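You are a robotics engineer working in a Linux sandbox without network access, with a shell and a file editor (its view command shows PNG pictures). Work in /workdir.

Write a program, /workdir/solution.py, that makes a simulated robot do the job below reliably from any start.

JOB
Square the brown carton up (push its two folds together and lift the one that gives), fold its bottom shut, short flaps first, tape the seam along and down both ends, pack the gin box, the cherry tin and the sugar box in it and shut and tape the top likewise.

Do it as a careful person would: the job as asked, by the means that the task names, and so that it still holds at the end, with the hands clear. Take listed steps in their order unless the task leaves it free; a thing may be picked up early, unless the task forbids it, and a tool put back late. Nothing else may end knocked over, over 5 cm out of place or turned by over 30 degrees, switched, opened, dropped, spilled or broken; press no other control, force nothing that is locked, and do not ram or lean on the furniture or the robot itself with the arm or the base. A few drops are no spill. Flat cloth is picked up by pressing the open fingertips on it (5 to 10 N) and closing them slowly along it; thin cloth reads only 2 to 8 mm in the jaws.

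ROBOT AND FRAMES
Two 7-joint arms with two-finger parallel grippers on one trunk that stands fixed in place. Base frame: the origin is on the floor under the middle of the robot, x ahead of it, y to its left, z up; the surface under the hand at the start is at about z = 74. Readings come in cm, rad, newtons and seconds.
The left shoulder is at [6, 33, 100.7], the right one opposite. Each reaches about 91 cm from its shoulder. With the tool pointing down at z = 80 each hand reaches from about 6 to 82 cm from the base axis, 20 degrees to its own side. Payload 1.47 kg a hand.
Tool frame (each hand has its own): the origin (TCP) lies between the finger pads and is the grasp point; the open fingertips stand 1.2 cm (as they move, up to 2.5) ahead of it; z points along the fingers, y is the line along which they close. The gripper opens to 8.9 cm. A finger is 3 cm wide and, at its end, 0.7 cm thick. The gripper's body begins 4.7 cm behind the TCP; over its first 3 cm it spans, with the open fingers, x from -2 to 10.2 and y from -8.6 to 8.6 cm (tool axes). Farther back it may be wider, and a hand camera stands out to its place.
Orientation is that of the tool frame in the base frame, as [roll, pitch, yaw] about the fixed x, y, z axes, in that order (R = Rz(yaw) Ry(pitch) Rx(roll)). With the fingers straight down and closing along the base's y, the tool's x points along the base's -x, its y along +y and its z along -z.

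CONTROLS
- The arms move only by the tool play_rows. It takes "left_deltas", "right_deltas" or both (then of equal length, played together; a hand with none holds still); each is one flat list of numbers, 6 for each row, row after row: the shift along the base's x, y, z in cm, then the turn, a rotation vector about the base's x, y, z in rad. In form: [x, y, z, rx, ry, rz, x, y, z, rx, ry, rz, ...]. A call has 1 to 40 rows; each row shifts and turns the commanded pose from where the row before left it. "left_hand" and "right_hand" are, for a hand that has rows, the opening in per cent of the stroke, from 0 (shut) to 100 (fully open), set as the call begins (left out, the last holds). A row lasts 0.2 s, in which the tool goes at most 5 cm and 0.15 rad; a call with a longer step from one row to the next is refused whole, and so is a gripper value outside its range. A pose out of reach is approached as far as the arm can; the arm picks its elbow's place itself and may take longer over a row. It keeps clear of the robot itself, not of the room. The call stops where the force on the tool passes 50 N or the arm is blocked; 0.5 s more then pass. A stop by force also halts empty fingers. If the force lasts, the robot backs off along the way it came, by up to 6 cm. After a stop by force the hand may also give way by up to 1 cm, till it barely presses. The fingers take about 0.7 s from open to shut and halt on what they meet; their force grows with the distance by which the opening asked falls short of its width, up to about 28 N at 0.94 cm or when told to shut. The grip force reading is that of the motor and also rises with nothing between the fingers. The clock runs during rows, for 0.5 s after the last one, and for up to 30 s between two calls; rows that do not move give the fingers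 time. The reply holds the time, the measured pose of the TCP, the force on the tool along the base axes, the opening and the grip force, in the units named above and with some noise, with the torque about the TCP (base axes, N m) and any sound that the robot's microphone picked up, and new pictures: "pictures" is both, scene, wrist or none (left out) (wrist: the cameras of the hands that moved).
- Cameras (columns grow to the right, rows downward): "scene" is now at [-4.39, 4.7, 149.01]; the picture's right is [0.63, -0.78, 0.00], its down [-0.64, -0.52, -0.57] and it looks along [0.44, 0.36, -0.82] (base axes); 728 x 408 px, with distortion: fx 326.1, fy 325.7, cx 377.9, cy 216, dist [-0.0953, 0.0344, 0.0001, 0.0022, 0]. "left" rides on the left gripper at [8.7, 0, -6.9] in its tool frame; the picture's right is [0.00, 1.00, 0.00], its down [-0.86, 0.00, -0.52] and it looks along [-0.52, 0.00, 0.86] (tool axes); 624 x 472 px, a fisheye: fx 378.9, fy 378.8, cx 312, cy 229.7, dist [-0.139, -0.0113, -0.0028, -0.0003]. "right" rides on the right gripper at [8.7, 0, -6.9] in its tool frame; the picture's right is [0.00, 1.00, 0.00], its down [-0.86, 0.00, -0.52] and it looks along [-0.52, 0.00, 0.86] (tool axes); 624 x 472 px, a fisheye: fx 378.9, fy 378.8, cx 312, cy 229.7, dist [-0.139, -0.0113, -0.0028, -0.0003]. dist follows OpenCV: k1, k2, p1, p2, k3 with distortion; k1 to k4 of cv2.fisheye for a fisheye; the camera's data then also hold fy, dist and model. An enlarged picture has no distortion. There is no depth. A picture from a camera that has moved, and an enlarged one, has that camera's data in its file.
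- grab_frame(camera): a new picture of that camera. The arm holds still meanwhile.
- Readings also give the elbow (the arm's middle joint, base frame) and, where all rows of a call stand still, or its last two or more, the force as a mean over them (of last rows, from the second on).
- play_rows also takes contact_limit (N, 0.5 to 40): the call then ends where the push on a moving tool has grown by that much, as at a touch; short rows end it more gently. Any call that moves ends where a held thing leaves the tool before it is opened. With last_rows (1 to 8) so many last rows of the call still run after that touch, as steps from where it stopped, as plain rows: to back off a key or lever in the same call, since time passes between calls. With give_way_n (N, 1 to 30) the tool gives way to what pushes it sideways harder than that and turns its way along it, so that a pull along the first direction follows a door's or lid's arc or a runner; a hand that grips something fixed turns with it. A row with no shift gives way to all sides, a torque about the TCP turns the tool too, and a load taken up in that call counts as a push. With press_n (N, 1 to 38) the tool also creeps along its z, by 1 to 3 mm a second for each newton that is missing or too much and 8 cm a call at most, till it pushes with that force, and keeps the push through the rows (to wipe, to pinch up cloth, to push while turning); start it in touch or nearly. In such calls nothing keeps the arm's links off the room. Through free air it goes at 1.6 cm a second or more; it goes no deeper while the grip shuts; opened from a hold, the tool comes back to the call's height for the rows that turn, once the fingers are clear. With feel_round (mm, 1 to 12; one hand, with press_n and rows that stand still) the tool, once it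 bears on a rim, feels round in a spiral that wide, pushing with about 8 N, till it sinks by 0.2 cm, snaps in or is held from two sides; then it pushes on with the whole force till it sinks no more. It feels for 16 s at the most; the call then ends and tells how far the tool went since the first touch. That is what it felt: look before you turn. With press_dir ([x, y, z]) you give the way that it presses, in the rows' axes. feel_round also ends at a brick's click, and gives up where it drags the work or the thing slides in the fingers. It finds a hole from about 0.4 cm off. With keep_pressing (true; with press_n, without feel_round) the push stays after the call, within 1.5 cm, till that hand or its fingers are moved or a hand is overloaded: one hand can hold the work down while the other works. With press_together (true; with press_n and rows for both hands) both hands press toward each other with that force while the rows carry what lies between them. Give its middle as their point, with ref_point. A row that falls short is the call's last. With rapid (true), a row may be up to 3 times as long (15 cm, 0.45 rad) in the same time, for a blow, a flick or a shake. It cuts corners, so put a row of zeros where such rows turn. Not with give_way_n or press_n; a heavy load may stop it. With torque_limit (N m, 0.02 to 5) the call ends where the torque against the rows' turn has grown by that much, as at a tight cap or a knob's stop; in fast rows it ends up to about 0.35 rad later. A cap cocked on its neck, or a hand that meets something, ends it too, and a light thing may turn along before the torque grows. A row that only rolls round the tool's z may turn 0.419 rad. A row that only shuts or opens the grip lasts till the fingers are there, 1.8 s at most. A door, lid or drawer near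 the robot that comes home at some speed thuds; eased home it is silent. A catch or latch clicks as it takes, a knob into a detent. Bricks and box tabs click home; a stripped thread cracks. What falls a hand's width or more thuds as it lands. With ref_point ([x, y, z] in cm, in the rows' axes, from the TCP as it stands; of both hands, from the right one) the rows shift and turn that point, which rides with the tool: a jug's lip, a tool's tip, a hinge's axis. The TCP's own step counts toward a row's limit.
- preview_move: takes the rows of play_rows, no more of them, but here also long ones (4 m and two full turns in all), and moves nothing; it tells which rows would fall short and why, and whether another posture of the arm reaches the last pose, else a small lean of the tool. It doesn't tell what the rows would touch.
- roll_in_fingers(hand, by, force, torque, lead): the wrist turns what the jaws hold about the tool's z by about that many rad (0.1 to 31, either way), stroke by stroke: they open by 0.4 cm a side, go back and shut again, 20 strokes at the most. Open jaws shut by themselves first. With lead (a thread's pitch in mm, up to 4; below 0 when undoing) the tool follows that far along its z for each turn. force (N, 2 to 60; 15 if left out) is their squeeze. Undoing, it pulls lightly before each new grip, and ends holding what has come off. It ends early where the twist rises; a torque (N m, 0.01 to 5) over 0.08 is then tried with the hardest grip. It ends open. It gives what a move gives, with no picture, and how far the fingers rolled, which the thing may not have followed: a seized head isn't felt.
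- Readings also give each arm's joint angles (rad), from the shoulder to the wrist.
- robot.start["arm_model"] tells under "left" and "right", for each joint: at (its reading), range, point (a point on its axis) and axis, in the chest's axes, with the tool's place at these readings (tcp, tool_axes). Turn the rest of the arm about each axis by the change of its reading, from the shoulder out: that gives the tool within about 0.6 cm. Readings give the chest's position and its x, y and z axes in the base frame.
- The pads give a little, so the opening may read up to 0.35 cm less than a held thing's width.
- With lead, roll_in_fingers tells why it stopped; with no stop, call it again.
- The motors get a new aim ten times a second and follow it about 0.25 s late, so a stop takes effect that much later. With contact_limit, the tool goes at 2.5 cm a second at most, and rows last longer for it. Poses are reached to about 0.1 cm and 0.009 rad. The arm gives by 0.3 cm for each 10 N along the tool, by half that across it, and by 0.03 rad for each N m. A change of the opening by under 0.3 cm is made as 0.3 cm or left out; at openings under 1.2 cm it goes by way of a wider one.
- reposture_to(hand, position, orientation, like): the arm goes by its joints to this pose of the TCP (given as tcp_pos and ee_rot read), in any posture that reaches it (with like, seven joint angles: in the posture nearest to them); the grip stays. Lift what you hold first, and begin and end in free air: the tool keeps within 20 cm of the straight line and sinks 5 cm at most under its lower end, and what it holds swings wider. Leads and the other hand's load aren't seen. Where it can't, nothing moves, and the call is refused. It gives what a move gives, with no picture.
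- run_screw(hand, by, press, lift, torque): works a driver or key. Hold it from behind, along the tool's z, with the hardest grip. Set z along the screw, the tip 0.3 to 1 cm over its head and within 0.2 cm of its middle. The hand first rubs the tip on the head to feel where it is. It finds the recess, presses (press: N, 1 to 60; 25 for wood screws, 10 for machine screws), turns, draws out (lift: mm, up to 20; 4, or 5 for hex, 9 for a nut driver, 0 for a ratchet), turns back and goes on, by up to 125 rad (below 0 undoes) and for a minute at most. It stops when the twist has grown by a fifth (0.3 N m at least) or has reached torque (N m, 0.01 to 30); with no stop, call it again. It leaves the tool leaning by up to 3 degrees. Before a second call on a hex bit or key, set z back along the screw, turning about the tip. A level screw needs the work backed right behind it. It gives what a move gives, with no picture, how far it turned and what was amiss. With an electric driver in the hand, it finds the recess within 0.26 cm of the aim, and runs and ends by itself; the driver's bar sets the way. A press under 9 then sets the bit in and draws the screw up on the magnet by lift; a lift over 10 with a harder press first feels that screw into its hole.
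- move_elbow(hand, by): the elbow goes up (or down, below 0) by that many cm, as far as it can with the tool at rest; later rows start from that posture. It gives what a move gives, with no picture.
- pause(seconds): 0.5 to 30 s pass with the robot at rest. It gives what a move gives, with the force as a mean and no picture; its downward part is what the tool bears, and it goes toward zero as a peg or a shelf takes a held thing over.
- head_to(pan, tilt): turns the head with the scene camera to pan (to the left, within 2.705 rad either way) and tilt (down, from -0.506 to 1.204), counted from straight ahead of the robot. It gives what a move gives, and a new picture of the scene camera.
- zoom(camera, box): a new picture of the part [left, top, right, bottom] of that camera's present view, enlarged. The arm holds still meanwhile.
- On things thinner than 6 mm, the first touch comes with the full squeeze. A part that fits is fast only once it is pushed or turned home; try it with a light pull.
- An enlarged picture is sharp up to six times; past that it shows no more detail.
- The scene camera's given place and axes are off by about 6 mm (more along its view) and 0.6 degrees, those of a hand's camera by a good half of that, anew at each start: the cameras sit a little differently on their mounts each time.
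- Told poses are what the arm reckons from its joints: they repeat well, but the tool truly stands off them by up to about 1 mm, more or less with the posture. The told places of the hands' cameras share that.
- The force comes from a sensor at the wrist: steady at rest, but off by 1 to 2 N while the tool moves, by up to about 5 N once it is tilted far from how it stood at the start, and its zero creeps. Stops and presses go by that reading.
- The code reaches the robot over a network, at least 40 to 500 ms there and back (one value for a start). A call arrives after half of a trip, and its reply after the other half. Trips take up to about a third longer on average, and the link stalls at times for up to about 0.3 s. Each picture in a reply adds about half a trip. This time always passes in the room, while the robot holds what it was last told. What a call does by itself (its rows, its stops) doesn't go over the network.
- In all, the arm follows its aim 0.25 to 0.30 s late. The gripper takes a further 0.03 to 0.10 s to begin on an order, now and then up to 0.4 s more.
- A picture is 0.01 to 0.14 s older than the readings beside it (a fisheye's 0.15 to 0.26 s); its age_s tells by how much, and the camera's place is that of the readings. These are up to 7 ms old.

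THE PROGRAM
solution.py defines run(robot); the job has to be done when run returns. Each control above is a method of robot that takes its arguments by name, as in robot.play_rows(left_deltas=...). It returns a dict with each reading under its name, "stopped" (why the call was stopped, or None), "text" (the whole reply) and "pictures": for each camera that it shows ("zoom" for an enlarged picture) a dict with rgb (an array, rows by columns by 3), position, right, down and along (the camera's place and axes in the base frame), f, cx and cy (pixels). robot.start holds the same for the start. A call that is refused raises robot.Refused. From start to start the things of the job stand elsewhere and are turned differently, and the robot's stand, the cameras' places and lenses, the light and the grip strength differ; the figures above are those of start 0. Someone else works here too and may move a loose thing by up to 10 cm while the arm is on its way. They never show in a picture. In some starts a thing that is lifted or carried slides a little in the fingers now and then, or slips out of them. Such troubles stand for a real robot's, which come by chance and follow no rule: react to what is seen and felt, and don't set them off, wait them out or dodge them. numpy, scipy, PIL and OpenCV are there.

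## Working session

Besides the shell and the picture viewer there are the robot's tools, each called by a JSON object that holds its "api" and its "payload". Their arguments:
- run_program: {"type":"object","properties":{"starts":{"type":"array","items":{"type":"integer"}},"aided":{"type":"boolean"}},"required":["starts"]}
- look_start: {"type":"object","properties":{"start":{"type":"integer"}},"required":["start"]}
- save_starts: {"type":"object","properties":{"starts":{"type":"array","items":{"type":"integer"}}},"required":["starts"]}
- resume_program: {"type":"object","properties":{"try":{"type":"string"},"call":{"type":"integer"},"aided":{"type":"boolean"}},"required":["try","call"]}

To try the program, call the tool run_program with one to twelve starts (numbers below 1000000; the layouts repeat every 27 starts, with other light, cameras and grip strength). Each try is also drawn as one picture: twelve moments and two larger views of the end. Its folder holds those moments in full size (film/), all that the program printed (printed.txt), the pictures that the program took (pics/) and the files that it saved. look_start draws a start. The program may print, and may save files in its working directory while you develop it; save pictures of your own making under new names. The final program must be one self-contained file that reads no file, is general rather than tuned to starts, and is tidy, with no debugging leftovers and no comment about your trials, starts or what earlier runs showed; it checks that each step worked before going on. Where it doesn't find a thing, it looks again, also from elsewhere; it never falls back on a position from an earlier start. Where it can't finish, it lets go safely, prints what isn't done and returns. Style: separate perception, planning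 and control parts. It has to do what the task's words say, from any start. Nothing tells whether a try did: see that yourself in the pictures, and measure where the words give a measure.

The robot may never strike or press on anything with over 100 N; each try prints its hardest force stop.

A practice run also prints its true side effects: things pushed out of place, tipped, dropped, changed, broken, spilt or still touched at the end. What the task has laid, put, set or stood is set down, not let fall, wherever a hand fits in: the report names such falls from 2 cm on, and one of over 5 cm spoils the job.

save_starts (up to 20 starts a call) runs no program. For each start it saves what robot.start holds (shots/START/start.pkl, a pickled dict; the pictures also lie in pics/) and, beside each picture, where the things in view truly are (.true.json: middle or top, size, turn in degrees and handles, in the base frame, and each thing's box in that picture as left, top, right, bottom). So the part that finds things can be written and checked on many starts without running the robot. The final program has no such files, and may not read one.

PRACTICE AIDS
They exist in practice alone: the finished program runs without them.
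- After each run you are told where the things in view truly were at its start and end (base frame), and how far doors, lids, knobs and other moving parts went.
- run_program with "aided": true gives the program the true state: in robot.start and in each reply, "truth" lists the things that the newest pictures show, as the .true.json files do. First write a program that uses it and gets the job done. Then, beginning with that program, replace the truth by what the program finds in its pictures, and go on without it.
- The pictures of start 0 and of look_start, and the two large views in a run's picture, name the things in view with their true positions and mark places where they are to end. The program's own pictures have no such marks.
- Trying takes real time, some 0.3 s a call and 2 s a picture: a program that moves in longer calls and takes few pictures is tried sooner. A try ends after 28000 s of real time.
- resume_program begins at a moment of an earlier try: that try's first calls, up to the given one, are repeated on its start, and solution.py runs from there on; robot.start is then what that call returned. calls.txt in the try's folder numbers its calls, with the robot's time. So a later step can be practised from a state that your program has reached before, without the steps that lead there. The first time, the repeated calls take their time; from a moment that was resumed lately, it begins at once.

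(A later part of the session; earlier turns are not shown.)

```bash
cd /workdir; sed -n 1,330p src/p5_job.py
```

```text
# ================================================================ the job

class Job:
    """The steps of the job. Each can be begun anew after a Trouble."""

    def __init__(self, robot):
        self.hands, self.eyes = Hands(robot), Eyes(robot)
        self.shape, self.spot = FLAT, None    # the carton
        self.things = {}                      # where the goods and the tape gun lie, or were taken from
        self.packed, self.mirror = [], None   # the goods in the carton, and which way round their pattern lies

    @property
    def room(self):
        return self.hands.room

    # ---- getting about

    def obstacles(self):
        """What an arm has to stay out of when it swings: the low things on the table, and the carton."""
        out = [Bulk(Spot(self.room.front + 45, 0, 0), (50, 200), 6)]
        if self.spot is not None:
            size = np.abs(self.shape.points).max(0)
            out.append(Bulk(self.spot, size[:2], size[2]))
        return out

    def swing(self, hand, way):
        self.hands.swing(hand, way, self.obstacles())

    def park(self, *hands):
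        for hand in hands or HANDS:
            if gap(self.hands.aim[hand], PARK[hand])[0] > 2 and self.hands.holds(hand) != GUN:
                self.swing(hand, [PARK[hand]])

    def choose(self, plan, choices):
        """The first choice whose plan leaves the arms enough room, or else the one that leaves most."""
        margins = []
        for choice in choices:
            margins.append(self.hands.margin(ways_of(plan(choice))))
            if margins[-1] > 3:
                break
        log('choose', np.array(margins))
        return choices[int(np.argmax(margins))]

    def approach(self, plan, choices):
        """Brings the hands to the start of the best plan(choice), for where the carton is then; gives the choice."""
        for _ in range(3):
            choice = self.choose(plan, choices)
            ways = ways_of(plan(choice))
            for hand in HANDS:
                if hand not in ways:
                    self.park(hand)
            for hand, way in ways.items():
                self.swing(hand, way)
            expected = self.spot
            self.find_carton()
            start = {hand: way[:1] for hand, way in ways_of(plan(choice)).items()}
            off = max(gap(self.hands.aim[hand], way[0])[0] for hand, way in start.items())
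            if off < 4 and abs(self.spot.yaw - expected.yaw) < 10:
                if off > 0.6:
                    self.hands.move(start)
                return choice
        raise Trouble('the carton does not stay in its place')

    def withdraw(self):
        """Lets go of the carton and takes the hands clear of it."""
        hands = self.hands
        top = TABLE + max(bulk.top for bulk in self.obstacles())
        for hand in HANDS:
            if not hands.holds(hand) and hands.width(hand) < 1:
                hands.grip(hand, 2)
        hands.move({hand: [relieved(hands.aim[hand], hands.force(hand))] for hand in HANDS})
        hands.ease({hand: [lifted(hands.aim[hand], top + REACHES[hands.holds(hand)])] for hand in HANDS}, 20)
        self.park()

    def let_go(self):
        """Sets down whatever the hands hold and takes them away."""
        for action in (self.withdraw, self.put_good_back, self.put_gun_back, self.park):
            try:
                action()
            except Trouble as trouble:
                print(f'While letting go: {trouble}.')

    # ---- looking

    def look(self, candidates, reach=11, swing=30):
        """How well each (shape, spot) fits, near that spot, to what the head camera sees."""
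        points = np.vstack([spot.world(shape.points) for shape, spot in candidates])
        view = self.eyes.head(block(np.ptp(points, axis=0) + (2 * reach, 2 * reach, 0), (points.min(0) + points.max(0)) / 2))
        return [fit(view, shape, spot, reach, swing, self.hands.balls()) for shape, spot in candidates]

    def look_at_table(self):
        return self.eyes.head(block((66, 100, 6), (self.room.front + 23, self.room.left - 43, TABLE + 3)))

    def find_carton(self):
        """Looks where the carton is. If the arms hide much of it, that serves only to see that it is still there."""
        [match] = self.look([(self.shape, self.spot)])
        check(self, match)
        if match.hidden > 0.2 and match.kept > 0.85:
            return
        if match.hidden > 0.2 or match.quality < 0.75:
            self.park()
            [match] = self.look([(self.shape, self.spot)], 20, 80)
            check(self, match)
        if match.quality < 0.6:
            self.eyes.turn_head()
            raise Trouble('the carton is not to be seen in the shape that it should have')
        self.spot = match.spot

    def stand_back(self):
        """Takes the hands away, for a clear look at the carton."""
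        self.park()
        self.find_carton()

    def identify(self, candidates):
        """Takes the carton to have that one of the (shape, spot) candidates which explains the picture best."""
        matches = self.look(candidates)
        best = int(np.argmax([match.cover * (1 + match.quality) for match in matches]))
        log('identify', best, matches[best].spot, np.array([m.quality for m in matches]), np.array([m.cover / matches[best].cover for m in matches]))
        self.shape, near = candidates[best]
        self.spot = matches[best].spot if matches[best].quality > 0.75 else near

    def confirm(self, after, target):
        """Makes sure that the carton has taken on the shape after, near the target."""
        self.identify([(after, target), (self.shape, self.spot)])
        if self.shape is not after:
            raise Trouble('the carton has stayed as it was')

    def look_round(self):
        """Takes note of things that have been moved."""
        view = self.look_at_table()
        for name, spot in self.things.items():
            match = fit(view, SHAPES[name], spot, 12, 45)
            if match.quality > 0.8 and match.spot.distance(spot) > 1:
                log('MOVED', name, spot, match.spot, match.quality)
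                self.things[name] = match.spot

    def views_for(self, name):
        """Views in which to search for a thing: from the head, then from above the likeliest places."""
        self.park()
        yield self.look_at_table()
        hand = 'right' if name == GUN else 'left'
        for spot in (self.things[name], self.spot):
            self.swing(hand, [look_pose([spot.foot], self.room, -90 * SIDES[hand], self.obstacles())])
            self.hands.grip(hand, STROKE)
            yield self.eyes.wrist(hand)

    def find(self, name):
        """Searches for a thing that is not where it was."""
        for view in self.views_for(name):
            match = find_thing(view, name, self.room, 16)
            log('find', name, match.spot, match.quality)
            if match.quality > 0.65:
                self.things[name] = match.spot
                return
        raise Trouble(f'the {name} is not to be seen')

    def sight(self, hand, name):
        """Looks at a thing from the hand that hovers over it. True if it still lies about where it was thought to."""
        expected = self.things[name]
        match = fit(self.eyes.wrist(hand), SHAPES[name], expected, 3, 12)
        log('sight', name, expected, match.spot, match.quality)
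        if match.quality < 0.55:
            self.find(name)
            return False
        self.things[name] = match.spot
        return match.spot.distance(expected) < 1.5

    def find_all(self):
        """Finds the table, the flat carton, the goods and the tape gun with the head camera."""
        room = self.hands.room = find_room(self.eyes.head())
        self.eyes.front = room.front
        view = self.look_at_table()
        for name in SHAPES:
            match = find_thing(view, name, room)
            if match.quality < 0.55:
                raise Trouble(f'the {name} is not to be seen')
            self.things[name] = match.spot
        near = search(view, FLAT, (room.front - 8, room.back), (room.left - 80, room.left - 10))
        self.spot = fit(view, FLAT, near, 6, 45).spot
        return [('scene', view, name, middle_of(name, spot)) for name, spot in self.things.items()]

    def survey(self):
        """Finds everything, and sets the cameras right by seeing the same things from several sides."""
        self.park()
        self.eyes.fix = dict.fromkeys(self.eyes.fix, np.zeros(6))
        self.eyes.turn_head()
        sightings, first = self.find_all(), dict(self.things)
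        for hand, names in (('left', GOODS), ('right', [GUN])):
            for camera_side in (90, -90):
                points = [middle_of(name, first[name]) for name in names]
                self.swing(hand, [look_pose(points, self.room, camera_side, self.obstacles())])
                self.hands.grip(hand, STROKE)
                view = self.eyes.wrist(hand)
                for name in names:
                    match = fit(view, SHAPES[name], first[name], 5, 10)
                    if match.quality > 0.8:
                        sightings.append((hand, view, name, middle_of(name, match.spot)))
            self.park(hand)
        sightings += self.find_all()
        if any(first[name].distance(spot) > 1 for name, spot in self.things.items()):
            raise Trouble('something was moved while the cameras were being set')
        log('sightings', len(sightings))
        self.eyes.fix = calibrate(sightings)
        self.find_all()
        check_all(self)

    # ---- making up the carton

    def slide_flat(self):
        """Slides the flat carton to where the hands have room at its folds."""
        hands = self.hands
        for _ in range(2):
            target = flat_target(self.spot, self.room, bulks(self.things))
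            log('flat', self.spot, target)
            if target is self.spot:
                return
            planned_from = self.spot
            pitch = self.approach(lambda pitch: plan_slide(self.spot, target, pitch), (0, 10, 20))
            if self.spot.distance(planned_from) < 2:
                plan = plan_slide(self.spot, target, pitch)
                hands.move(plan['near'], grip=dict(left=0, right=0))
                hands.ease(plan['down'])
                hands.drag(plan['slide'], 6)
                hands.move(plan['up'])
                self.spot = target
                self.find_carton()
            self.look_round()

    def raise_walls(self, pitch):
        hands, plan = self.hands, plan_square(self.shape, self.spot, pitch)
        hands.move(plan['near'], grip=dict(left=0, right=0))
        hands.ease(plan['down'])
        zero = hands.forces()
        hands.move(plan['push'], step=0.5)
        show(hands, 'push')
        if hands.squeeze(self.spot.across, zero) < 6 * squeezed(self.shape.angle):
            raise Trouble('the folds are not between the hands')
        hands.move(plan['lift'], step=1.0)
        show(hands, 'lift'); truth(hands)
        plan = plan_square(self.shape, self.spot, pitch, hands.press(['right'], -Z, 14, 4.0, zero)['right'])
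        show(hands, 'pressed'); truth(hands)
        hands.move(plan['leave'], step=2.0)
        show(hands, 'leave'); truth(hands)
        hands.move(plan['bend'], step=1.0)
        show(hands, 'bend'); truth(hands)
        if (hands.force('right') - zero['right'])[2] < 5:
            raise Trouble('the fold has slipped from the finger')
        hands.wait(6)
        hands.move(plan['back'], step=2)

    def square(self):
        if self.shape is FLAT:
            self.slide_flat()
        planned_from = self.spot
        pitch = self.approach(lambda pitch: plan_square(self.shape, self.spot, pitch), (0, 6, 12, 18))
        if self.spot.distance(planned_from) > 2:
            raise Trouble('the carton was moved')
        try:
            self.raise_walls(pitch)
            self.confirm(Carton(LYING, OPEN, OPEN), squared_spot(self.shape, self.spot))
        except Trouble:
            self.withdraw()
            self.identify([(shape, self.spot) for shape in [FLAT, *map(Sleeve, range(6, 79, 3))]])
            raise

    def tip(self, after, target):
        """Tips the carton a quarter turn forward; after is its shape then."""
        hands = self.hands
        pitch = self.approach(lambda pitch: plan_tip(self.shape, self.spot, target, pitch), (60, 70, 50, 78, 42))
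        plan = plan_tip(self.shape, self.spot, target, pitch)
        hands.ease(plan['down'], grip=dict(left=CLAMP, right=CLAMP))
        zero = hands.forces()
        hands.move(plan['clamp'], step=0.5)
        show(hands, 'clamp')
        if hands.squeeze(self.spot.across, zero) < 4:
            raise Trouble('the carton is not between the hands')
        try:
            hands.move(plan['turn'], step=2, turn_step=0.1, carrying=True)
            hands.move(plan['lower'], step=0.5)
            show(hands, 'lower')
            if hands.squeeze(target.across, zero) < 3:
                raise Trouble('it has slipped from between the hands')
            hands.move(plan['release'], step=0.6)
            hands.move(plan['up'])
        except Trouble as trouble:
            print(f'While tipping the carton: {trouble}.')
            self.withdraw()
            self.confirm(after, target)
        else:
            self.shape, self.spot = after, target
            self.find_carton()

    def stand_up(self):
        self.look_round()
        self.tip(Carton(CROSSWISE, OPEN, OPEN), folding_target(self.room, bulks(self.things)))

    def bend_flaps(self, plan_for, dwell, flaps):
        """Both hands bend a pair of flaps at once."""
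        hands = self.hands
        plan = plan_for(self.approach(plan_for, (0, 5, 10)))
        hands.ease(plan['down'], grip=dict(left=0, right=0))
        zero = hands.forces()
        hands.ease(plan['bend'], 25, step=0.9)
        show(hands, 'bent'); truth(hands)
        if min(hands.force(hand)[2] - zero[hand][2] for hand in HANDS) < 1.5:
            raise Trouble('a flap was missed')
        hands.wait(dwell)
        hands.move(plan['back'], step=1.5)
        hands.move(plan['up'])
        self.shape = self.shape.with_flaps(flaps)

    def fold_short_flaps(self):
        """Bends them well past level, as far as the goods allow, since they spring back."""
        deepest = 112 if self.packed else 130
        self.bend_flaps(lambda pitch: plan_short_flaps(self.shape, self.spot, pitch, deepest), 4, SHORTS_FOLDED)

    def fold_long_flaps(self):
        self.bend_flaps(lambda pitch: plan_long_flaps(self.shape, self.spot, pitch), 0.5, FOLDED)

    def fold_long_flap(self, hand):
        """Folds one long flap of the full carton; under the first, the other hand holds the short flaps down."""
        hands, first = self.hands, hand == 'right'
        self.stand_back()

        def plan_for(pitch):
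            plan = plan_long_flap(self.shape, self.spot, hand, pitch)
            return {**plan, 'pin': ways_of(plan_pin(self.shape, self.spot))} if first else plan
        pitch = self.approach(plan_for, (12, 20, 4))
        pin = plan_pin(self.shape, self.spot)
        if first:
```

```bash
cd /workdir; sed -n 331,649p src/p5_job.py; cat src/dbg.py
```

```text
            hands.move(pin['near'], grip=dict(left=STROKE))
            hands.ease(pin['down'], 15)
            show(hands, 'pinned')
        hands.ease(plan_for(pitch)['down'], grip={hand: 0})
        zero = hands.forces()
        plan = plan_long_flap(self.shape, self.spot, hand, pitch, hands.press([hand], -Z, 11, 1.4)[hand] - 0.2)
        hands.ease(plan['bend'], 16, step=0.8)
        show(hands, 'bent'); truth(hands)
        if hands.force(hand)[2] - zero[hand][2] < 1.5:
            raise Trouble('a flap was missed')
        hands.wait(2)
        hands.move(plan['back'], step=1.5)
        hands.move(plan['up'])
        if first:
            hands.move(pin['up'])
        self.shape = self.shape.with_flaps(ONE_LONG_FOLDED if first else FOLDED)

    def turn(self, stance, target):
        """Turns the carton a quarter round by a long flap, into the stance."""
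        hands = self.hands
        if self.shape.stance is not stance:
            self.shape = Carton(stance, self.shape.flaps, self.shape.other_flaps)
            self.spot = Spot(self.spot.x, self.spot.y, self.spot.yaw - 90)
        pitch = self.approach(lambda pitch: plan_turn(self.shape, self.spot, target, pitch), (0, 12, 24))
        plan = plan_turn(self.shape, self.spot, target, pitch)
        hands.grip('right', 4)
        hands.ease(plan['down'])
        if not 0.15 < hands.grip('right', 0) < 0.8:
            raise Trouble('the flap is not between the fingers')
        self.spot = self.spot.toward(target, 0.5)
        hands.move(plan['turn'], step=1.5, turn_step=0.1, carrying=True)
        show(hands, 'turned')
        hands.grip('right', 3)
        hands.move(plan['up'])
        self.spot = target
        self.find_carton()
        if self.spot.distance(target) > 3 or abs(self.spot.yaw - target.yaw) > 10:
            raise Trouble('the carton has not turned with the hand')

    def turn_for_taping(self):
        self.look_round()
        shut = Carton(LENGTHWISE, SHUT, self.shape.other_flaps)

        def plan_for(spot):
            return {**plan_tape(shut, spot), 'hold': ways_of(plan_hold(shut, spot, 18))}
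        self.turn(LENGTHWISE, self.choose(plan_for, tape_targets(self.room, self.things)))

    def turn_for_folding(self):
        self.turn(CROSSWISE, folding_target(self.room, bulks(self.things)))

    # ---- taping

    def take_gun(self):
        hands = self.hands
        for _ in range(4):
            taking = ways_of(plan_gun(self.things[GUN], self.room))['right'][1:]
            whole = taking + ways_of(plan_tape(self.shape, self.spot))['right']
            self.swing('right', whole if hands.margin(dict(right=whole)) > 0 else taking)
            hands.grip('right', 5.5)
            if self.sight('right', GUN):
                break
        else:
            raise Trouble('the tape gun does not stay in its place')
        plan = plan_gun(self.things[GUN], self.room)
        hands.move(plan['near'])
        hands.ease(plan['down'], 5, slack=1.0)
        hands.press(['right'], -Z, 4, 1.6)
        if abs(hands.grip('right', 0) - GRIPS[GUN]) > 0.3:
            hands.grip('right', 5.5)
            raise Trouble('the handle is not between the fingers')
        hands.note('right', GUN)
        hands.move(plan['up'], step=2.5)

    def carry_gun(self, way):
        """Takes the gun to the start of the way: straight there, unless the arm needs another posture for the way."""
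        if self.hands.can_follow('right', way):
            self.hands.move(dict(right=way[:1]), step=2.5, turn_step=0.1)
        else:
            log('The gun has to swing', self.hands.joints('right'))
            self.swing('right', way)

    def ready_gun(self):
        """Brings the gun beside the carton; gives the force read in free air, with it slanted and upright."""
        weights, plan = [], plan_tape(self.shape, self.spot)
        self.carry_gun(ways_of(plan)['right'])
        for stage in ('slanted', 'upright'):
            self.hands.move(plan[stage], step=2.5, turn_step=0.1, rest=3)
            weights.append((self.hands.aim['right'][1] @ GRASP_AXES.T, self.hands.force('right')))
        log('weights', weights[0][1], weights[1][1], self.hands.joints('right')); slip(self.hands)
        return weights

    def tape(self):
        """Holds the long flaps shut and lays a strip up the far wall, along the seam and down the near wall."""
        hands = self.hands
        self.put_gun_back()
        self.stand_back()
        self.take_gun()
        roller = Roller(hands, self.ready_gun())
        pitch = self.approach(lambda pitch: plan_hold(self.shape, self.spot, pitch), (18, 26, 10))
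        hold, plan = plan_hold(self.shape, self.spot, pitch), plan_tape(self.shape, self.spot)
        track = seam_track(self.shape, self.spot)
        hands.grip('left', 6)
        zero = hands.forces()
        hands.ease(hold['down'], 25)
        hands.ease(hold['shut'], 25, grip=dict(left=4))
        hands.press(['left'], -Z, 12, 1.0, zero)
        show(hands, 'held'); truth(hands)
        hands.move(plan['above'], step=2)
        hands.ease(plan['enter'], 4)
        if not roller.feel(track['far_wall'][:1]):
            raise Trouble('the roller does not meet the carton')
        hands.heard('rip')
        roller.feel(track['far_wall'][1:])
        roller.run(track['far_edge'])
        begun = hands.heard('rip')
        roller.feel(track['start'])
        self.shape = self.shape.with_flaps(SHUT)
        hands.move(hold['lift'], step=1.0, grip=dict(left=4.6))
        hands.move(hold['aside'], step=1.5, grip=dict(left=0))
        hands.press(['left'], -Z, 10, 3.0)
        show(hands, 'aside'); truth(hands); slip(hands)
        roller.feel(track['seam'])
        roller.run(track['near_edge'])
        roller.feel(track['near_wall'])
        slip(hands)
        cut = hands.heard('snap') or any(roller.run([mark]) or hands.heard('snap') for mark in track['cut'])
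        hands.move(plan['leave'], step=2)
        hands.move(hold['up'])
        if not (begun and cut):
            raise Trouble('the tape was not cut' if begun else 'the tape did not take on the far wall')
        self.check_tape()

    def check_tape(self):
        self.stand_back()
        if min(taped_share(self.eyes.head(self.spot.world(self.shape.points * 1.2)), self.shape, self.spot)) < 0.7:
            raise Trouble('the strip is not all there')

    def put_gun_back(self):
        hands = self.hands
        if not hands.holds('right'):
            return
        plan = plan_gun(self.things[GUN], self.room)
        hands.move(plan_tape(self.shape, self.spot)['slanted'], step=2.5, turn_step=0.1)
        self.carry_gun(ways_of(plan)['right'])
        hands.move({'right': plan['over']['right'] + plan['near']['right']}, step=2.5)
        slip(hands)
        if hands.move(plan['down'], contact_limit=4):
            hands.press(['right'], -Z, 4, 2)
        show(hands, 'laid')
        hands.grip('right', 5.5)
        hands.note('right', None)
        hands.move({'right': plan['over']['right'][1:]})

    def return_gun(self):
        home = self.things[GUN]
        self.put_gun_back()
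        self.sight('right', GUN)
        if self.things[GUN].distance(home) > 4:
            print('The tape gun does not lie where it was taken from.')

    # ---- packing

    def tip_on_end(self):
        self.look_round()
        target = packing_target(self.room, bulks(self.things))
        self.tip(Carton(ON_END, OPEN, SHUT), Spot(max(target.x, 48), target.y, 0))

    def tip_upright(self):
        self.tip(Carton(LENGTHWISE, OPEN, SHUT), packing_target(self.room, bulks(self.things)))

    def around(self, name):
        """All that stands round a good."""
        others = {other: spot for other, spot in self.things.items() if other != name}
        return bulks(others) + fixtures(self.room) + self.obstacles()[1:]

    def choose_grasp(self, name, spot, needed):
        """A way to take a good up at the spot that leaves the hand and the arm the needed room, if there is one."""
        for grasp in grasps(name, spot, self.around(name), needed)[:6]:
            if self.hands.margin(ways_of(plan_pick(name, grasp))) > 0.6 + needed:
                return grasp

    def choose_drag(self, name):
        """Which good to slide where, for the hand to get at the named one."""
        spot = self.things[name]
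        for target in drag_targets(name, spot, self.room, self.around(name)):
            if self.choose_grasp(name, target, 1.5):
                return name, target
        for other in sorted(set(self.things) - {name, GUN}, key=lambda other: spot.distance(self.things[other])):
            start = self.things[other]
            for target in drag_targets(other, start, self.room, self.around(other)):
                if target.distance(spot) > start.distance(spot) + 7:
                    return other, target
        raise Trouble(f'there is no getting at the {name}')

    def drag(self, name, target):
        hands = self.hands
        log('drag', name, self.things[name], target)
        slants = [(lean, pitch) for lean in (10, 22) for pitch in (10, 22, 34, 44)]
        slant = self.choose(lambda slant: plan_drag(name, self.things[name], target, *slant), slants)
        plan = plan_drag(name, self.things[name], target, *slant)
        self.swing('left', ways_of(plan)['left'])
        hands.move(plan['over'], grip=dict(left=STROKE))
        if self.sight('left', name):
            plan = plan_drag(name, self.things[name], target, *slant)
            hands.move(plan['near'], grip=dict(left=0), rest=3)
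            hands.ease(plan['down'], 5, slack=1.0)
            hands.drag(plan['slide'], 6)
            self.things[name] = target
            hands.move(plan['up'])

    def pick(self, name):
        """Takes a good up, after making room for the hand if need be."""
        hands, opening = self.hands, GOODS[name][1] + 1.5
        for _ in range(8):
            grasp = self.choose_grasp(name, self.things[name], 0.4)
            log('grasp', name, grasp)
            if grasp is None:
                self.drag(*self.choose_drag(name))
                continue
            plan = plan_pick(name, grasp)
            self.swing('left', ways_of(plan)['left'])
            hands.move(plan['over'], grip=dict(left=opening))
            if self.sight('left', name):
                break
            if self.in_carton(name):
                return
        else:
            raise Trouble(f'the {name} could not be got at')
        seen = self.things[name]
        self.things[name] = Spot(seen.x, seen.y, grasp.yaw + wrap(seen.yaw - grasp.yaw, SHAPES[name].period))
        plan = plan_pick(name, self.things[name])
        hands.move(plan['near'])
        hands.ease(plan['down'], 5)
        if abs(hands.grip('left', 0) - GRIPS[name]) > 0.5:
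            hands.grip('left', opening)
            raise Trouble(f'the {name} is not between the fingers')
        hands.note('left', name)
        hands.move(plan['up'])
        show(hands, 'picked'); in_hand(self, name)

    def put_good_back(self):
        hands, name = self.hands, self.hands.holds('left')
        if name is None:
            return
        plan = plan_pick(name, self.things[name])
        self.swing('left', ways_of(plan)['left'])
        hands.move(plan['over'])
        hands.move(plan['down'], contact_limit=4)
        hands.grip('left', GOODS[name][1] + 1.5)
        hands.note('left', None)
        hands.move(plan['up'])

    def place(self, name):
        hands = self.hands
        self.approach(lambda _: plan_place(name, self.spot, self.mirror), [None])
        in_hand(self, name)
        plan = plan_place(name, self.spot, self.mirror)
        hands.move(plan['near'])
        hands.ease(plan['down'], 5, slack=1.5)
        show(hands, 'down')
        if not hands.holds('left'):
            raise Trouble(f'the {name} has slipped out')
        hands.grip('left', GOODS[name][1] + 0.6)
        hands.note('left', None)
        hands.move(plan['up'], step=2)
        self.things[name] = slot(name, self.spot, self.mirror)
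        share = share_seen(self.eyes.wrist('left'), name, self.things[name], FLOOR)
        log('seen', share); goods(self)
        if share < 0.2:
            self.find(name)

    def pack(self, name):
        self.put_good_back()
        self.stand_back()
        if self.mirror is None:
            self.mirror = max(MIRRORS, key=lambda mirror: min(
                self.hands.margin(ways_of(plan_place(good, self.spot, mirror))) for good in SLOTS))
        if not self.in_carton(name):
            self.pick(name)
        if self.hands.holds('left'):
            self.place(name)
        if not self.in_carton(name):
            raise Trouble(f'the {name} is not in the carton')
        del self.things[name]
        self.packed.append(name)

    def in_carton(self, name):
        return np.all(np.abs(self.spot.local(self.things[name].foot)[:2]) < (LONG, SHORT))

    def steps(self):
        """The parts of the job in their order, each with its steps."""
        return [
            ('finding the things', [self.survey]),
            ('squaring the carton up', [self.square]),
            ('folding its bottom shut', [self.stand_up, self.fold_short_flaps, self.turn_for_taping, self.fold_long_flaps]),
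            ('taping its bottom', [self.tape, self.return_gun]),
            ('turning it over', [self.tip_on_end, self.tip_upright]),
            *[(f'packing the {name}', [partial(self.pack, name)]) for name in SLOTS],
            ('folding its top shut', [self.turn_for_folding, self.fold_short_flaps, self.turn_for_taping,
                                      partial(self.fold_long_flap, 'right'), partial(self.fold_long_flap, 'left')]),
            ('taping its top', [self.tape, self.return_gun]),
            ('taking the hands away', [self.park]),
        ]

    def achieve(self, step):
        """Does a step, and begins it anew if it runs into trouble."""
        for _ in range(TRIES - 1):
            try:
                return step()
            except Trouble as trouble:
                print(f'Beginning a step anew: {trouble}.')
                troubled(self)
                self.withdraw()
        return step()


TRIES = 4


import pickle, base64, time, traceback, sys, builtins
_LOG=[None]
def print(*a,file=None):
    if _LOG[0] is None: _LOG[0]=open('log.txt','w',buffering=1)
    builtins.print(*a,file=_LOG[0])
    s=' '.join(map(str,a))
    if s.startswith(('Begin','FAILED','END','TRUE','MOVED','SOUND','While','The ')): builtins.print(s[:200])
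np.set_printoptions(precision=2,suppress=True,linewidth=200)
def _f(x):
    if isinstance(x,(float,np.floating)): return round(float(x),2)
    if isinstance(x,Spot): return '(%.1f %.1f %.1f)'%(x.x,x.y,x.yaw)
    return x
def log(*a): print(*[_f(x) for x in a])
def show(h,tag=''):
    L=h.reply
    print(tag,'t',L['time_s'],*[f"| {k[0]} {L[k+'_tcp_pos']} F{L[k+'_wrist_force']} w{L[k+'_gripper_width']}" for k in HANDS])
def _T(r): return {t['name']:t for t in r.get('truth',[])}
def _tl(T):
    s=' '.join(f"{n[13:].replace(' flap','').replace('bottom','B').replace('top','T').replace(' ','').replace('wall','W').replace('front','f').replace('back','b').replace('left','l').replace('right','r')}={t['now']:.0f}" for n,t in sorted(T.items()) if 'now' in t and abs(t['now'])>1.5)
    c=T.get('brown carton'); return s+' | '+str(c and (c['centre'],c['yaw'],c['tilt']))
def truth(h,tag='',cam='scene',quiet=False):
    if not AIDED[0]: return {}
    T=_T(h.robot.grab_frame(camera=cam))
    if not quiet: print('  #',tag,_tl(T))
    return T
def check(job,m):
    spot=m.spot if m else job.spot
    T=_T(job.eyes.robot.last); o=''
    W=[T.get('brown carton'+n) for n in ('',' back wall',' left wall',' right wall')]
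    for a,b in ((0,1),(2,3)):
        if W[a] and W[b] and isinstance(job.shape,Carton):
            c=(np.array(W[a]['centre'])+W[b]['centre'])/2; o='err %.2f %.2f z%.1f yaw %.1f'%(spot.x-c[0],spot.y-c[1],c[2],wrap(spot.yaw-bearing(np.array(W[a]['centre'])-W[b]['centre']),90))
    if isinstance(job.shape,Sleeve) and W[0]:
        y=W[0]['yaw']; c=np.array(W[0]['centre'])+heading(y)*8.1; o='err %.2f %.2f yaw %.1f'%(spot.x-c[0],spot.y-c[1],wrap(spot.yaw-y,90))
    log('carton',job.spot,'->',spot,m and 'q%.2f h%.2f k%.2f'%(m.quality,m.hidden,m.kept),o)
def check_all(job):
    T=_T(job.eyes.robot.last); log('room',job.room.front,job.room.left,job.room.leaflet,'fix',*job.eyes.fix.values())
    for n,p in job.things.items():
        t=T.get('red '+n if n==GUN else n)
        if t: b=t['handles'][0] if n==GUN else t['centre']; log(' ',n,p,'err',p.x-b[0],p.y-b[1],wrap(p.yaw-t['yaw'],SHAPES[n].period))
    check(job,None)
def goods(job):
    T=_T(job.eyes.robot.last)
    for n in GOODS:
        if n in T: log('  ',n,job.spot.local(np.array(T[n]['centre'])),wrap(T[n]['yaw']-job.spot.yaw,180),T[n]['tilt'])
def slip(h):
    if not AIDED[0]: return
    t=_T(h.robot.grab_frame(camera='right')).get('red tape gun')
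    if not t: print('  slip: no gun'); return
    p,R=h.pose('right'); F=R@GRASP_AXES.T
    c=F.T@(np.array(t['centre'])-p)+GRASP; g=F.T@(np.array(t['handles'][0])-p)+GRASP; d=c-g
    print('  slip h',g,'about v %.1f about w %.1f'%(np.degrees(np.arctan2(d[2],d[0])),np.degrees(np.arctan2(d[1],d[0]))-10.4))
def swung(hand,margin,q,n):
    if margin<1 or n>1: log('swing',hand,margin,q,n)
def rolled(r,mark):
    h=r.hands; o=[l for l in h.reply['text'].split('\n') if 'heard' in l]
    log('  roll',mark.point,round(float(np.degrees(np.arcsin(mark.axes[2,1])))),'F',r.force(mark.axes),'err',r.error,*o)
def in_hand(job,name):
    if not AIDED[0]: return
    h=job.hands; t=_T(h.robot.grab_frame(camera='left')).get(name)
    if t:
        p,R=h.pose('left'); p0,R0=hold_pose(name,Spot(0,0,0)); d=R0@R.T@(np.array(t['centre'])-p)+p0-Z*(TABLE+GOODS[name][2]/2)
        log('  in hand',d,'yaw',wrap(t['yaw']-bearing(R[:,0]),180),'tilt',t['tilt'])
def troubled(job):
    print(traceback.format_exc(limit=-2)); show(job.hands,'TROUBLE'); truth(job.hands,'TROUBLE')
AIDED=[False]
class Proxy:
    def __init__(s,robot,n): s.r=robot; s.n=n; s.start=s.last=robot.start; s.Refused=robot.Refused; AIDED[0]='truth' in robot.start; s.seen={}; s.job=None; s.quiet=set()
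    def __getattr__(s,k):
        f=getattr(s.r,k)
        def g(**kw):
            s.n+=1; s.last=r=f(**kw)
            if k=='preview_move':
                if 'every row is in' not in r['text']: print('preview',r['text'][:500])
                return r
            for l in r['text'].split('\n'):
                if 'leant' in l: print('SOUND',s.n,l,r.get('left_joint angles'),r.get('right_joint angles'))
                if 'heard' in l and not set(l[6:].replace(',',' ').split())<={'rip','snap'}: print('SOUND',s.n,l)
            if k in('play_rows','reposture_to') and s.job.things:
                for hd in HANDS:
                    q=np.array([r[hd+'_joint angles']]); G=s.job.hands.arms[hd].balls(q); c=np.concatenate([g[0] for g in G],1); rr=np.concatenate([g[1] for g in G])
                    for nm,b in zip(('leaf','win'),fixtures(s.job.room)):
                        d=(b.distance(c)-rr)[0]+.5
                        if d.min()<0.7: print('  close',s.n,hd,nm,'ball',d.argmin(),round(d.min(),1),q[0])
            for n,t in _T(r).items():
                if n in GOODS or n=='red tape gun':
                    if sys._getframe(4).f_code.co_name=='drag' or sys._getframe(5).f_code.co_name=='drag': s.quiet.add(n)
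                    c=np.array(t['centre']); m=n.replace('red ','')
                    if n in s.seen and np.linalg.norm(c-s.seen[n])>1 and m not in s.job.hands.held.values() and m not in s.job.packed and m not in s.quiet: print('TRUE MOVE',s.n,n,s.seen[n],c,t['yaw'],t['tilt'])
                    s.seen[n]=c; s.quiet.discard(m)
            s.quiet|=set(s.job.hands.held.values())
            return r
        return g
def run(robot):
    robot=Proxy(robot,0); job=robot.job=Job(robot); first=0; notes=[]
    if CK:
        ck=pickle.loads(base64.b64decode(CK)); robot.n=ck['n']; first=ck['k']+1
        mk=lambda v: Spot(*v)
        st=lambda m:[s for s in (LYING,CROSSWISE,LENGTHWISE,ON_END) if np.allclose(s,m)][0]
        job.things={n:mk(v) for n,v in ck['things'].items()}; job.spot=mk(ck['spot']); job.shape=FLAT if ck['shape'] is None else Carton(st(ck['shape'][0]),*ck['shape'][1:])
        r=ck['room']; job.hands.room=Room(r[0],r[1],mk(r[2])); job.hands.aim=ck['aim']; job.eyes.front=r[0]; job.eyes.fix=ck['fix']; job.eyes.wide=dict(ck['wide'],rgb=np.zeros(ck['wide']['rgb'],np.uint8))
        for k,v in ck['more'].items(): setattr(job,k,v)
    steps=[s for _,part in job.steps() for s in part]; T0=time.time()
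    for k in range(first,len(steps)):
        step=steps[k]; name=getattr(step,'__name__',None) or step.func.__name__+' '+step.args[0]; t0=time.time(); print('==',k,name,'call',robot.n,'t',job.hands.reply['time_s'])
        try: job.achieve(step)
        except Exception:
            print(traceback.format_exc(limit=-3)); truth(job.hands,'FAILED'); print('FAILED in',k,name); break
        t=lambda p:(p.x,p.y,p.yaw)
        pickle.dump(dict(n=robot.n,k=k,things={n:t(p) for n,p in job.things.items()},spot=t(job.spot),shape=None if job.shape is FLAT else (job.shape.stance,job.shape.flaps,job.shape.other_flaps),
            room=(job.room.front,job.room.left,t(job.room.leaflet)),aim=job.hands.aim,fix=job.eyes.fix,wide={**{a:b for a,b in job.eyes.wide.items() if a!='rgb'},'rgb':job.eyes.wide['rgb'].shape},
            more=dict(packed=job.packed,mirror=job.mirror)),open(f'ck{k}.pkl','wb'))
        if k==LAST: break
    print('END after',k,name,'call',robot.n,'real %.0f'%(time.time()-T0))
```

```bash
cd /workdir; cat src/p1_see.py
```

```text
# ================================================================ perception

class View:
    """A picture with its camera. fix (shift, turn; in the mount's axes) corrects the camera's told place;
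    front is the x of the table's front edge."""

    def __init__(self, picture, fix=np.zeros(6), front=0.0, mount=None):
        self.rgb = cv2.GaussianBlur(picture['rgb'].astype(np.float32), (0, 0), 0.7)
        axes = np.array([picture[k] for k in ('right', 'down', 'along')], float).T
        self.mount = axes if mount is None else mount
        self.place = np.array(picture['position'], float) + self.mount @ fix[:3]
        self.axes = Rotation.from_rotvec(self.mount @ fix[3:]).as_matrix() @ axes
        self.focal = np.array([picture['f'], picture.get('fy', picture['f'])])
        self.middle = np.array([picture['cx'], picture['cy']]) - 0.5
        self.dist, self.fisheye = picture.get('dist'), picture.get('model') == 'fisheye'
        self.front = front
        self.grey = table_grey(self.colours(plane(np.arange(40, 85, 0.5), np.arange(-35, 44, 0.5), TABLE)))

    def project(self, points):
        x, y, z = np.moveaxis((np.asarray(points, float) - self.place) @ self.axes, -1, 0)
        k = self.dist
        if self.fisheye:
            r = np.hypot(x, y) + 1e-9
            t = np.arctan2(r, z)
            scale = np.where(t < 1.0, t * np.polyval([k[3], k[2], k[1], k[0], 1], t * t), 9) / r
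            u, v = x * scale, y * scale
        else:
            u, v = x / np.maximum(z, 1e-3), y / np.maximum(z, 1e-3)
            if k is not None:
                r2 = u * u + v * v
                g = np.polyval([k[4], k[1], k[0], 1], r2)
                u, v = (u * g + 2 * k[2] * u * v + k[3] * (r2 + 2 * u * u),
                        v * g + k[2] * (r2 + 2 * v * v) + 2 * k[3] * u * v)
        return np.stack([u, v], -1) * self.focal + self.middle

    def at_level(self, points, z):
        """Where the lines of sight through the points reach the height z."""
        sight = points - self.place
        return self.place + sight * ((z - self.place[2]) / sight[..., 2:])

    def colours(self, points):
        """The colours at a grid of points; NaN outside the picture."""
        pixels = np.clip(self.project(points), -9, 9999).astype(np.float32)
        return cv2.remap(self.rgb, pixels[..., 0], pixels[..., 1], cv2.INTER_LINEAR, borderValue=(np.nan,) * 3)


def plane(xs, ys, z):
    return np.stack([*np.meshgrid(xs, ys, indexing='ij'), np.full((len(xs), len(ys)), z)], -1)


def table_grey(colours):
    """The table's colour: the commonest of the nearly colourless ones."""
    c = colours.reshape(-1, 3)
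    c = c[np.isfinite(c[:, 0])]
    c = c[(c.min(1) > 0.72 * c.max(1)) & (c.max(1) > 40) & (c.max(1) < 215)]
    if len(c) < 50:
        return np.full(3, 110.0)
    return np.median(c, 0)


def shades(colours, grey):
    """Hue (degrees), saturation and brightness, all against the table's grey."""
    return np.moveaxis(cv2.cvtColor(np.nan_to_num(colours / grey).astype(np.float32), cv2.COLOR_RGB2HSV), -1, 0)


def block(size, centre):
    signs = np.array([[i, j, k] for i in (-1, 1) for j in (-1, 1) for k in (-1, 1)])
    return np.asarray(centre, float) + signs * np.asarray(size) / 2


def drum(radius, height, centre):
    return np.array([centre + heading(a) * radius + Z * s * height / 2 for a in range(0, 360, 18) for s in (-1, 1)])


@dataclass
class Spot:
    """Where a thing stands on the table; its own x axis points along yaw (degrees)."""
    x: float
    y: float
    yaw: float

    @property
    def foot(self):
        return np.array([self.x, self.y, TABLE])

    @property
    def along(self):
        return heading(self.yaw)

    @property
    def across(self):
        return heading(self.yaw + 90)

    def world(self, points):
        return self.foot + np.asarray(points, float) @ np.array([self.along, self.across, Z])

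    def local(self, points):
        return (points - self.foot) @ np.array([self.along, self.across, Z]).T

    def toward(self, other, share):
        return Spot(self.x + (other.x - self.x) * share, self.y + (other.y - self.y) * share,
                    self.yaw + (other.yaw - self.yaw) * share)

    def distance(self, other):
        return float(np.hypot(self.x - other.x, self.y - other.y))


@dataclass
class Shape:
    """A thing's convex parts in its own frame, and its colours: (hue from, hue to, saturation from, to)."""
    parts: list
    colours: list
    period: float = 180.0

    @property
    def points(self):
        return np.vstack(self.parts)

    def likeness(self, colours, grey):
        """From 1 where a pixel has the thing's colour to -1 where it has not; 0 where it is too dark to tell."""
        hue, saturation, value = shades(colours, grey)
        like = np.full(hue.shape, -1.0, np.float32)
        for low, high, pale, deep in self.colours:
            inside = ((high - low) / 2 - np.abs(wrap(hue - (low + high) / 2))) / 4
            like = np.maximum(like, np.minimum.reduce([inside, (saturation / pale - 1) * 2, (deep - saturation) * 20]))
        return np.minimum(like, 1) * np.clip((value - 0.22) / 0.15, 0, 1)


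CARD, TAPE, RED = (18, 48, 0.24, 0.85), (20, 45, 0.56, 2), (-20, 14, 0.4, 2)
GOODS = {'gin box': (12.5, 5.5, 3.4), 'sugar box': (8.5, 5.0, 3.5), 'cherry tin': (5.6, 5.6, 4.0)}
GUN, ROLL = 'tape gun', np.array([12.95, 2.57, 3.25])
SHAPES = {
    'gin box': Shape([block(GOODS['gin box'], Z * 1.7)], [(80, 190, 0.09, 2), (42, 84, 0.2, 2)]),
    'sugar box': Shape([block(GOODS['sugar box'], Z * 1.75)], [(205, 250, 0.2, 2)]),
    'cherry tin': Shape([drum(2.8, 4.0, Z * 2)], [(-35, 20, 0.18, 2), (14, 45, 0.3, 2)], 1),
    GUN: Shape([drum(5.3, 4.8, ROLL), block((13, 2.0, 3.0), (0.3, 0, 2.9))], [TAPE, RED], 360),
}

FOLD, WALL = 20.0, 16.0                           # from the flat carton's middle to each fold; a short wall's length
LONG, SHORT, FLAP, SKIN = 12.2, 8.2, 8.0, 0.18    # middle to the end and side walls, a flap, half the card
SHORT_HINGE, LONG_HINGE = 4.7, 5.1                # from the carton's middle toward an open end
# Where the carton's long axis, short axis and the end being worked on point, as seen from its spot.
LYING, CROSSWISE = np.array([Y, -Z, -X]).T, np.array([Y, -X, Z]).T
LENGTHWISE, ON_END = np.eye(3), np.array([Z, Y, -X]).T
# How far an end's flaps are bent inward: the left and the right short one, the left and the right long one.
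OPEN, SHORTS_FOLDED, ONE_LONG_FOLDED = (0, 0, 0, 0), (90, 90, 0, 0), (90, 90, 0, 49)
FOLDED, SHUT = (90, 90, 49, 49), (90, 90, 90, 90)


class Sleeve(Shape):
    """The carton before it is square, with its short walls raised by the angle. Its spot is where it would lie flat."""

    def __init__(self, angle):
        rise = WALL * np.array([0, -cos(angle), sin(angle)])
        wall = block((26.1, 2 * FOLD - WALL, 0.35), (0, WALL / 2, 0.28))
        super().__init__([np.vstack([wall, wall + rise])], [CARD])
        self.angle = angle


FLAT = Sleeve(2)


class Carton(Shape):
    """The squared carton in a stance, with the flaps of the end being worked on and those of its other end."""

    def __init__(self, stance, flaps, other_flaps):
        parts = [block((2 * (LONG + SKIN), 2 * (SHORT + SKIN), 2 * LONG_HINGE), np.zeros(3))]
        walls = [(X * side * LONG, Y * SHORT, SHORT_HINGE) for side in (1, -1)]
        walls += [(Y * side * SHORT, X * LONG, LONG_HINGE) for side in (1, -1)]
        for end, angles in ((Z, flaps), (-Z, other_flaps)):
            for (wall, edge, hinge), angle in zip(walls, angles):
                out = unit(wall)
                reach, face = end * cos(angle) - out * sin(angle), end * sin(angle) + out * cos(angle)
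                parts.append(wall + end * hinge + reach * FLAP / 2
                             + block((2, FLAP, 2 * SKIN), np.zeros(3)) @ np.array([edge, reach, face]))
        parts = [part @ stance.T for part in parts]
        self.height = -min(part[:, 2].min() for part in parts)
        super().__init__([part + Z * self.height for part in parts], [CARD])
        self.stance, self.flaps, self.other_flaps = stance, flaps, other_flaps
        self.half = np.abs(stance) @ (LONG, SHORT, LONG_HINGE)
        self.top = self.height + LONG_HINGE + SKIN    # of the shut flaps

    def middle(self, spot):
        return spot.foot + Z * self.height

    def with_flaps(self, flaps):
        return Carton(self.stance, flaps, self.other_flaps)


class Outline:
    """Compares a shape's outline with what one picture shows round a spot."""

    def __init__(self, view, shape, near, reach, hidden):
        points = shape.points
        self.shape, self.view, self.eye = shape, view, view.place
        self.middle = near.world((points.min(0) + points.max(0)) / 2)
        self.axes = frame(self.middle - self.eye, Y if abs(unit(self.middle - self.eye)[1]) < 0.8 else X)
        self.depth = np.linalg.norm(self.middle - self.eye)
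        half = 0.62 * np.linalg.norm(np.ptp(points, axis=0)) + reach
        self.size = 280
        self.scale = self.size / 2 / half
        steps = (np.arange(self.size) - self.size / 2) / self.scale
        self.grid = self.middle + steps[None, :, None] * self.axes[:, 0] + steps[:, None, None] * self.axes[:, 1]
        colours = view.colours(self.grid)
        self.like = shape.likeness(colours, view.grey)
        discs = np.zeros(self.like.shape, np.uint8)
        for centre, radius in zip(hidden.centres, hidden.radii) if hidden else ():
            depth = (centre - self.eye) @ self.axes[:, 2]
            if radius < depth < self.depth:
                cv2.circle(discs, tuple(self.pixels(centre).astype(int).tolist()),
                           int(radius * self.scale * self.depth / depth), 1, -1)
        self.hidden = (discs > 0) & (self.like < 0)
        floor = view.at_level(self.grid, TABLE)[..., 0] < view.front - 1
        self.like[self.hidden | (floor & (self.like > 0))] = 0

    def pixels(self, points):
        p = (points - self.eye) @ self.axes
        return p[..., :2] / np.maximum(p[..., 2:], 1.0) * self.depth * self.scale + self.size / 2

    def mask(self, spot):
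        mask = np.zeros(self.like.shape, np.uint8)
        for part in self.shape.parts:
            hull = cv2.convexHull((self.pixels(spot.world(part)) * 16).round().astype(np.int32))
            cv2.fillConvexPoly(mask, hull, 255, cv2.LINE_AA, 4)
        return mask

    def score(self, spot):
        return float(self.mask(spot).ravel() @ self.like.ravel()) / 255 / self.scale ** 2

    def quality(self, spot):
        """The share of the outline's inside that has the thing's colour, less that of a rim round it."""
        mask = self.mask(spot) > 127
        rim = ndimage.binary_dilation(mask, iterations=max(2, int(self.scale))) & ~ndimage.binary_dilation(mask)
        seen = np.abs(self.like) > 0.3
        if (mask & seen).sum() < 0.3 * mask.sum() or not (rim & seen).any():
            return 0.0
        return float((self.like[mask & seen] > 0).mean() - 0.5 * (self.like[rim & seen] > 0).mean())

    def best_shift(self, spot, reach):
        """The spot moved, by up to reach, to where its outline holds most of the thing's colour."""
        mask = (self.mask(spot) / 255).astype(np.float32)
        sums = cv2.filter2D(self.like, -1, mask, anchor=(self.size // 2,) * 2, borderType=cv2.BORDER_CONSTANT)
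        moves = (self.view.at_level(self.grid, self.middle[2]) - self.middle)[..., :2]
        sums[np.linalg.norm(moves, axis=-1) > reach] = -np.inf
        dx, dy = moves[np.unravel_index(np.argmax(sums), sums.shape)]
        return Spot(spot.x + dx, spot.y + dy, spot.yaw)


@dataclass
class Match:
    spot: Spot
    quality: float    # 1 where the outline fits perfectly
    cover: float      # how much of the picture it explains
    hidden: float     # the share of the outline that the arms hide
    kept: float       # the cover at the spot where the search began, as a share of that at this one


def fit(view, shape, near, reach, swing, hidden=None):
    """The spot within reach (cm) and swing (degrees) of near at which the shape explains the view best."""
    wide, swing = Outline(view, shape, near, reach, hidden), min(swing, shape.period / 2)
    spot = max((wide.best_shift(Spot(near.x, near.y, near.yaw + a), reach)
                for a in np.linspace(-swing, swing, 2 * int(swing / 9) + 1)), key=wide.score)
    for scale in (1.0, 0.3):
        outline, start = Outline(view, shape, spot, 2.0, hidden), np.array([spot.x, spot.y, spot.yaw])
        simplex = start + np.vstack([np.zeros(3), np.diag([1, 1, 5])]) * scale
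        spot = Spot(*optimize.minimize(lambda v: -outline.score(Spot(*v)), start, method='Nelder-Mead',
                                       options=dict(initial_simplex=simplex, xatol=0.02, fatol=0.01)).x)
    return Match(spot, outline.quality(spot), outline.score(spot) / outline.depth ** 2,
                 np.average(outline.hidden, weights=outline.mask(spot) + 1e-6), wide.score(near) / max(wide.score(spot), 1))


def share_seen(view, name, spot, height):
    """The share of a good's top that shows its colours, if it stands at the spot, that high over the table."""
    length, width, tall = GOODS[name]
    top = plane(np.linspace(-0.35, 0.35, 12) * length, np.linspace(-0.35, 0.35, 12) * width, height + tall)
    colours = Shape([], SHAPES[name].colours[:1])
    return float((colours.likeness(view.colours(spot.world(top)), view.grey) > 0).mean())


def taped_share(view, shape, spot):
    """The shares of the seam, and of the near wall just under it, that are deeper in colour than the card beside."""
    def share(track):
        points = spot.world([[(along, across, z) for across in (-6, -5, 5, 6, -1, 0, 1)] for along, z in track])
        saturation = shades(view.colours(points), view.grey)[1]
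        log('tape contrast', np.median(saturation[:, 4:], 1) - np.median(saturation[:, :4], 1))
        return float((np.median(saturation[:, 4:], 1) - np.median(saturation[:, :4], 1) > 0.08).mean())
    return (share([(along, shape.top) for along in range(-11, 12, 2)]),
            share([(-LONG - SKIN, shape.top - depth) for depth in (1.5, 2.2, 2.9, 3.6)]))


@dataclass
class Room:
    front: float     # x of the table's front edge
    left: float      # y of the table's left edge; the window stands just beyond it
    leaflet: Spot    # the middle of the foot of the leaflet, which stands at the back

    @property
    def back(self):
        return self.leaflet.x - LEAFLET * abs(sin(self.leaflet.yaw))


LEAFLET = 22.0    # half its width


def largest(mask):
    labels = ndimage.label(mask)[0]
    return labels == 1 + np.argmax(np.bincount(labels.ravel(), minlength=2)[1:])


def find_room(view):
    """The table's front and left edges and the foot of the leaflet, from the head camera."""
    xs, ys = np.arange(12, 112, 0.25), np.arange(-40, 75, 0.25)
    _, saturation, value = shades(view.colours(plane(xs, ys, TABLE)), view.grey)
    table = largest(ndimage.binary_opening((saturation < 0.14) & (value > 0.72) & (value < 1.45), iterations=2))
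    if table.sum() < 15000:
        raise Trouble('the table is not to be seen')
    front = float(np.percentile(xs[table.argmax(0)][table.any(0)], 25))
    rows = table[(xs > front + 2) & (xs < front + 45)]
    left = float(np.percentile(ys[::-1][rows[:, ::-1].argmax(1)][rows.any(1)], 75))
    paper = (saturation < 0.25) & (value > 1.4) & (xs[:, None] > front + 25) & (ys < left - 6) & (ys > left - 80)
    paper = largest(ndimage.binary_opening(paper))
    if paper.sum() < 600:
        raise Trouble('the back of the table is not to be seen')
    edge = np.column_stack([xs[paper.argmax(0)], ys])[paper.any(0)]

    def foot(yaw):
        depth = edge @ heading(yaw)[:2]
        return edge[depth < np.percentile(depth, 5) + 0.6]
    yaw = max(range(-30, 31), key=lambda yaw: len(foot(yaw)))
    return Room(front, left, Spot(*(foot(yaw).min(0) + foot(yaw).max(0)) / 2, yaw))


def search(view, shape, xs, ys):
    """Where, within the given stretch of the table, the shape's main part shows best by its main colour."""
    part = shape.parts[0]
    size, middle = np.ptp(part, axis=0), part.mean(0)
    xs, ys = np.arange(*xs, 0.4), np.arange(*ys, 0.4)
    like = Shape([part], shape.colours[:1]).likeness(view.colours(plane(xs, ys, TABLE + middle[2])), view.grey)
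    like = ndimage.gaussian_filter(like, size[:2].min() / 0.4 / 3, mode='constant', cval=-1)
    i, j = np.unravel_index(np.argmax(like), like.shape)
    return Spot(xs[i] - middle[0], ys[j] - middle[1], 0.0)


def middle_of(name, spot):
    return spot.world(SHAPES[name].points.mean(0))


def find_thing(view, name, room, further=0):
    """Searches for a good on the left of the table, or for the tape gun on the right; or so much further in."""
    ys = (room.left - 92, room.left - 50 + further) if name == GUN else (room.left - 42 - further, room.left)
    near = search(view, SHAPES[name], (room.front, room.front + 50), ys)
    return fit(view, SHAPES[name], near, 6, 70 if name == GUN else 90)


def calibrate(sightings):
    """The cameras' mount errors, from (camera, view, thing, point) sightings of the same things."""
    cameras, things = ('scene',) + HANDS, sorted({s[2] for s in sightings})
    spread = np.array([[0.6] * 3 + [0.011] * 3] + [[0.3] * 3 + [0.006] * 3] * 2)

    def misses(v):
        fixes, places = v[:18].reshape(3, 6) * spread, v[18:].reshape(-1, 2)
        out = []
        for camera, view, thing, point in sightings:
            fix = fixes[cameras.index(camera)]
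            eye = view.place + view.mount @ fix[:3]
            ray = Rotation.from_rotvec(view.mount @ fix[3:]).apply(point - view.place)
            miss = ((eye + ray * (point[2] - eye[2]) / ray[2])[:2] - places[things.index(thing)]) / 0.15
            out.append(miss / (1 + miss @ miss / 4) ** 0.25)
        return np.concatenate(out + [v[:18]])

    first = {thing: point[:2] for _, _, thing, point in sightings}
    found = optimize.least_squares(misses, np.concatenate([np.zeros(18)] + [first[thing] for thing in things]))
    return dict(zip(cameras, found.x[:18].reshape(3, 6) * spread))


class Eyes:
    """Takes pictures, with the cameras' mount errors taken out."""

    def __init__(self, robot):
        self.robot = robot
        self.fix = {camera: np.zeros(6) for camera in ('scene',) + HANDS}
        self.wide, self.front = None, 0.0
        self.head_poses = cycle([(0.2, 0.9), (0.4, 0.8), (0.0, 1.0)])

    def turn_head(self):
        """Points the head at the table, each time a little differently."""
        pan, tilt = next(self.head_poses)
        self.wide = self.robot.head_to(pan=pan, tilt=tilt)['pictures']['scene']

    def head(self, points=None):
        """What the head camera sees now; enlarged round the points, if any are given."""
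        if points is None:
            self.wide = self.robot.grab_frame(camera='scene')['pictures']['scene']
        wide = View(self.wide, self.fix['scene'], self.front)
        if points is None:
            return wide
        pixels = np.clip(wide.project(points), 0, wide.rgb.shape[1::-1])
        box = [int(v) for v in (*pixels.min(0), *pixels.max(0))]
        zoom = self.robot.zoom(camera='scene', box=box)['pictures']['zoom']
        return View(zoom, self.fix['scene'], self.front, wide.mount)

    def wrist(self, hand):
        return View(self.robot.grab_frame(camera=hand)['pictures'][hand], self.fix[hand], self.front)
```

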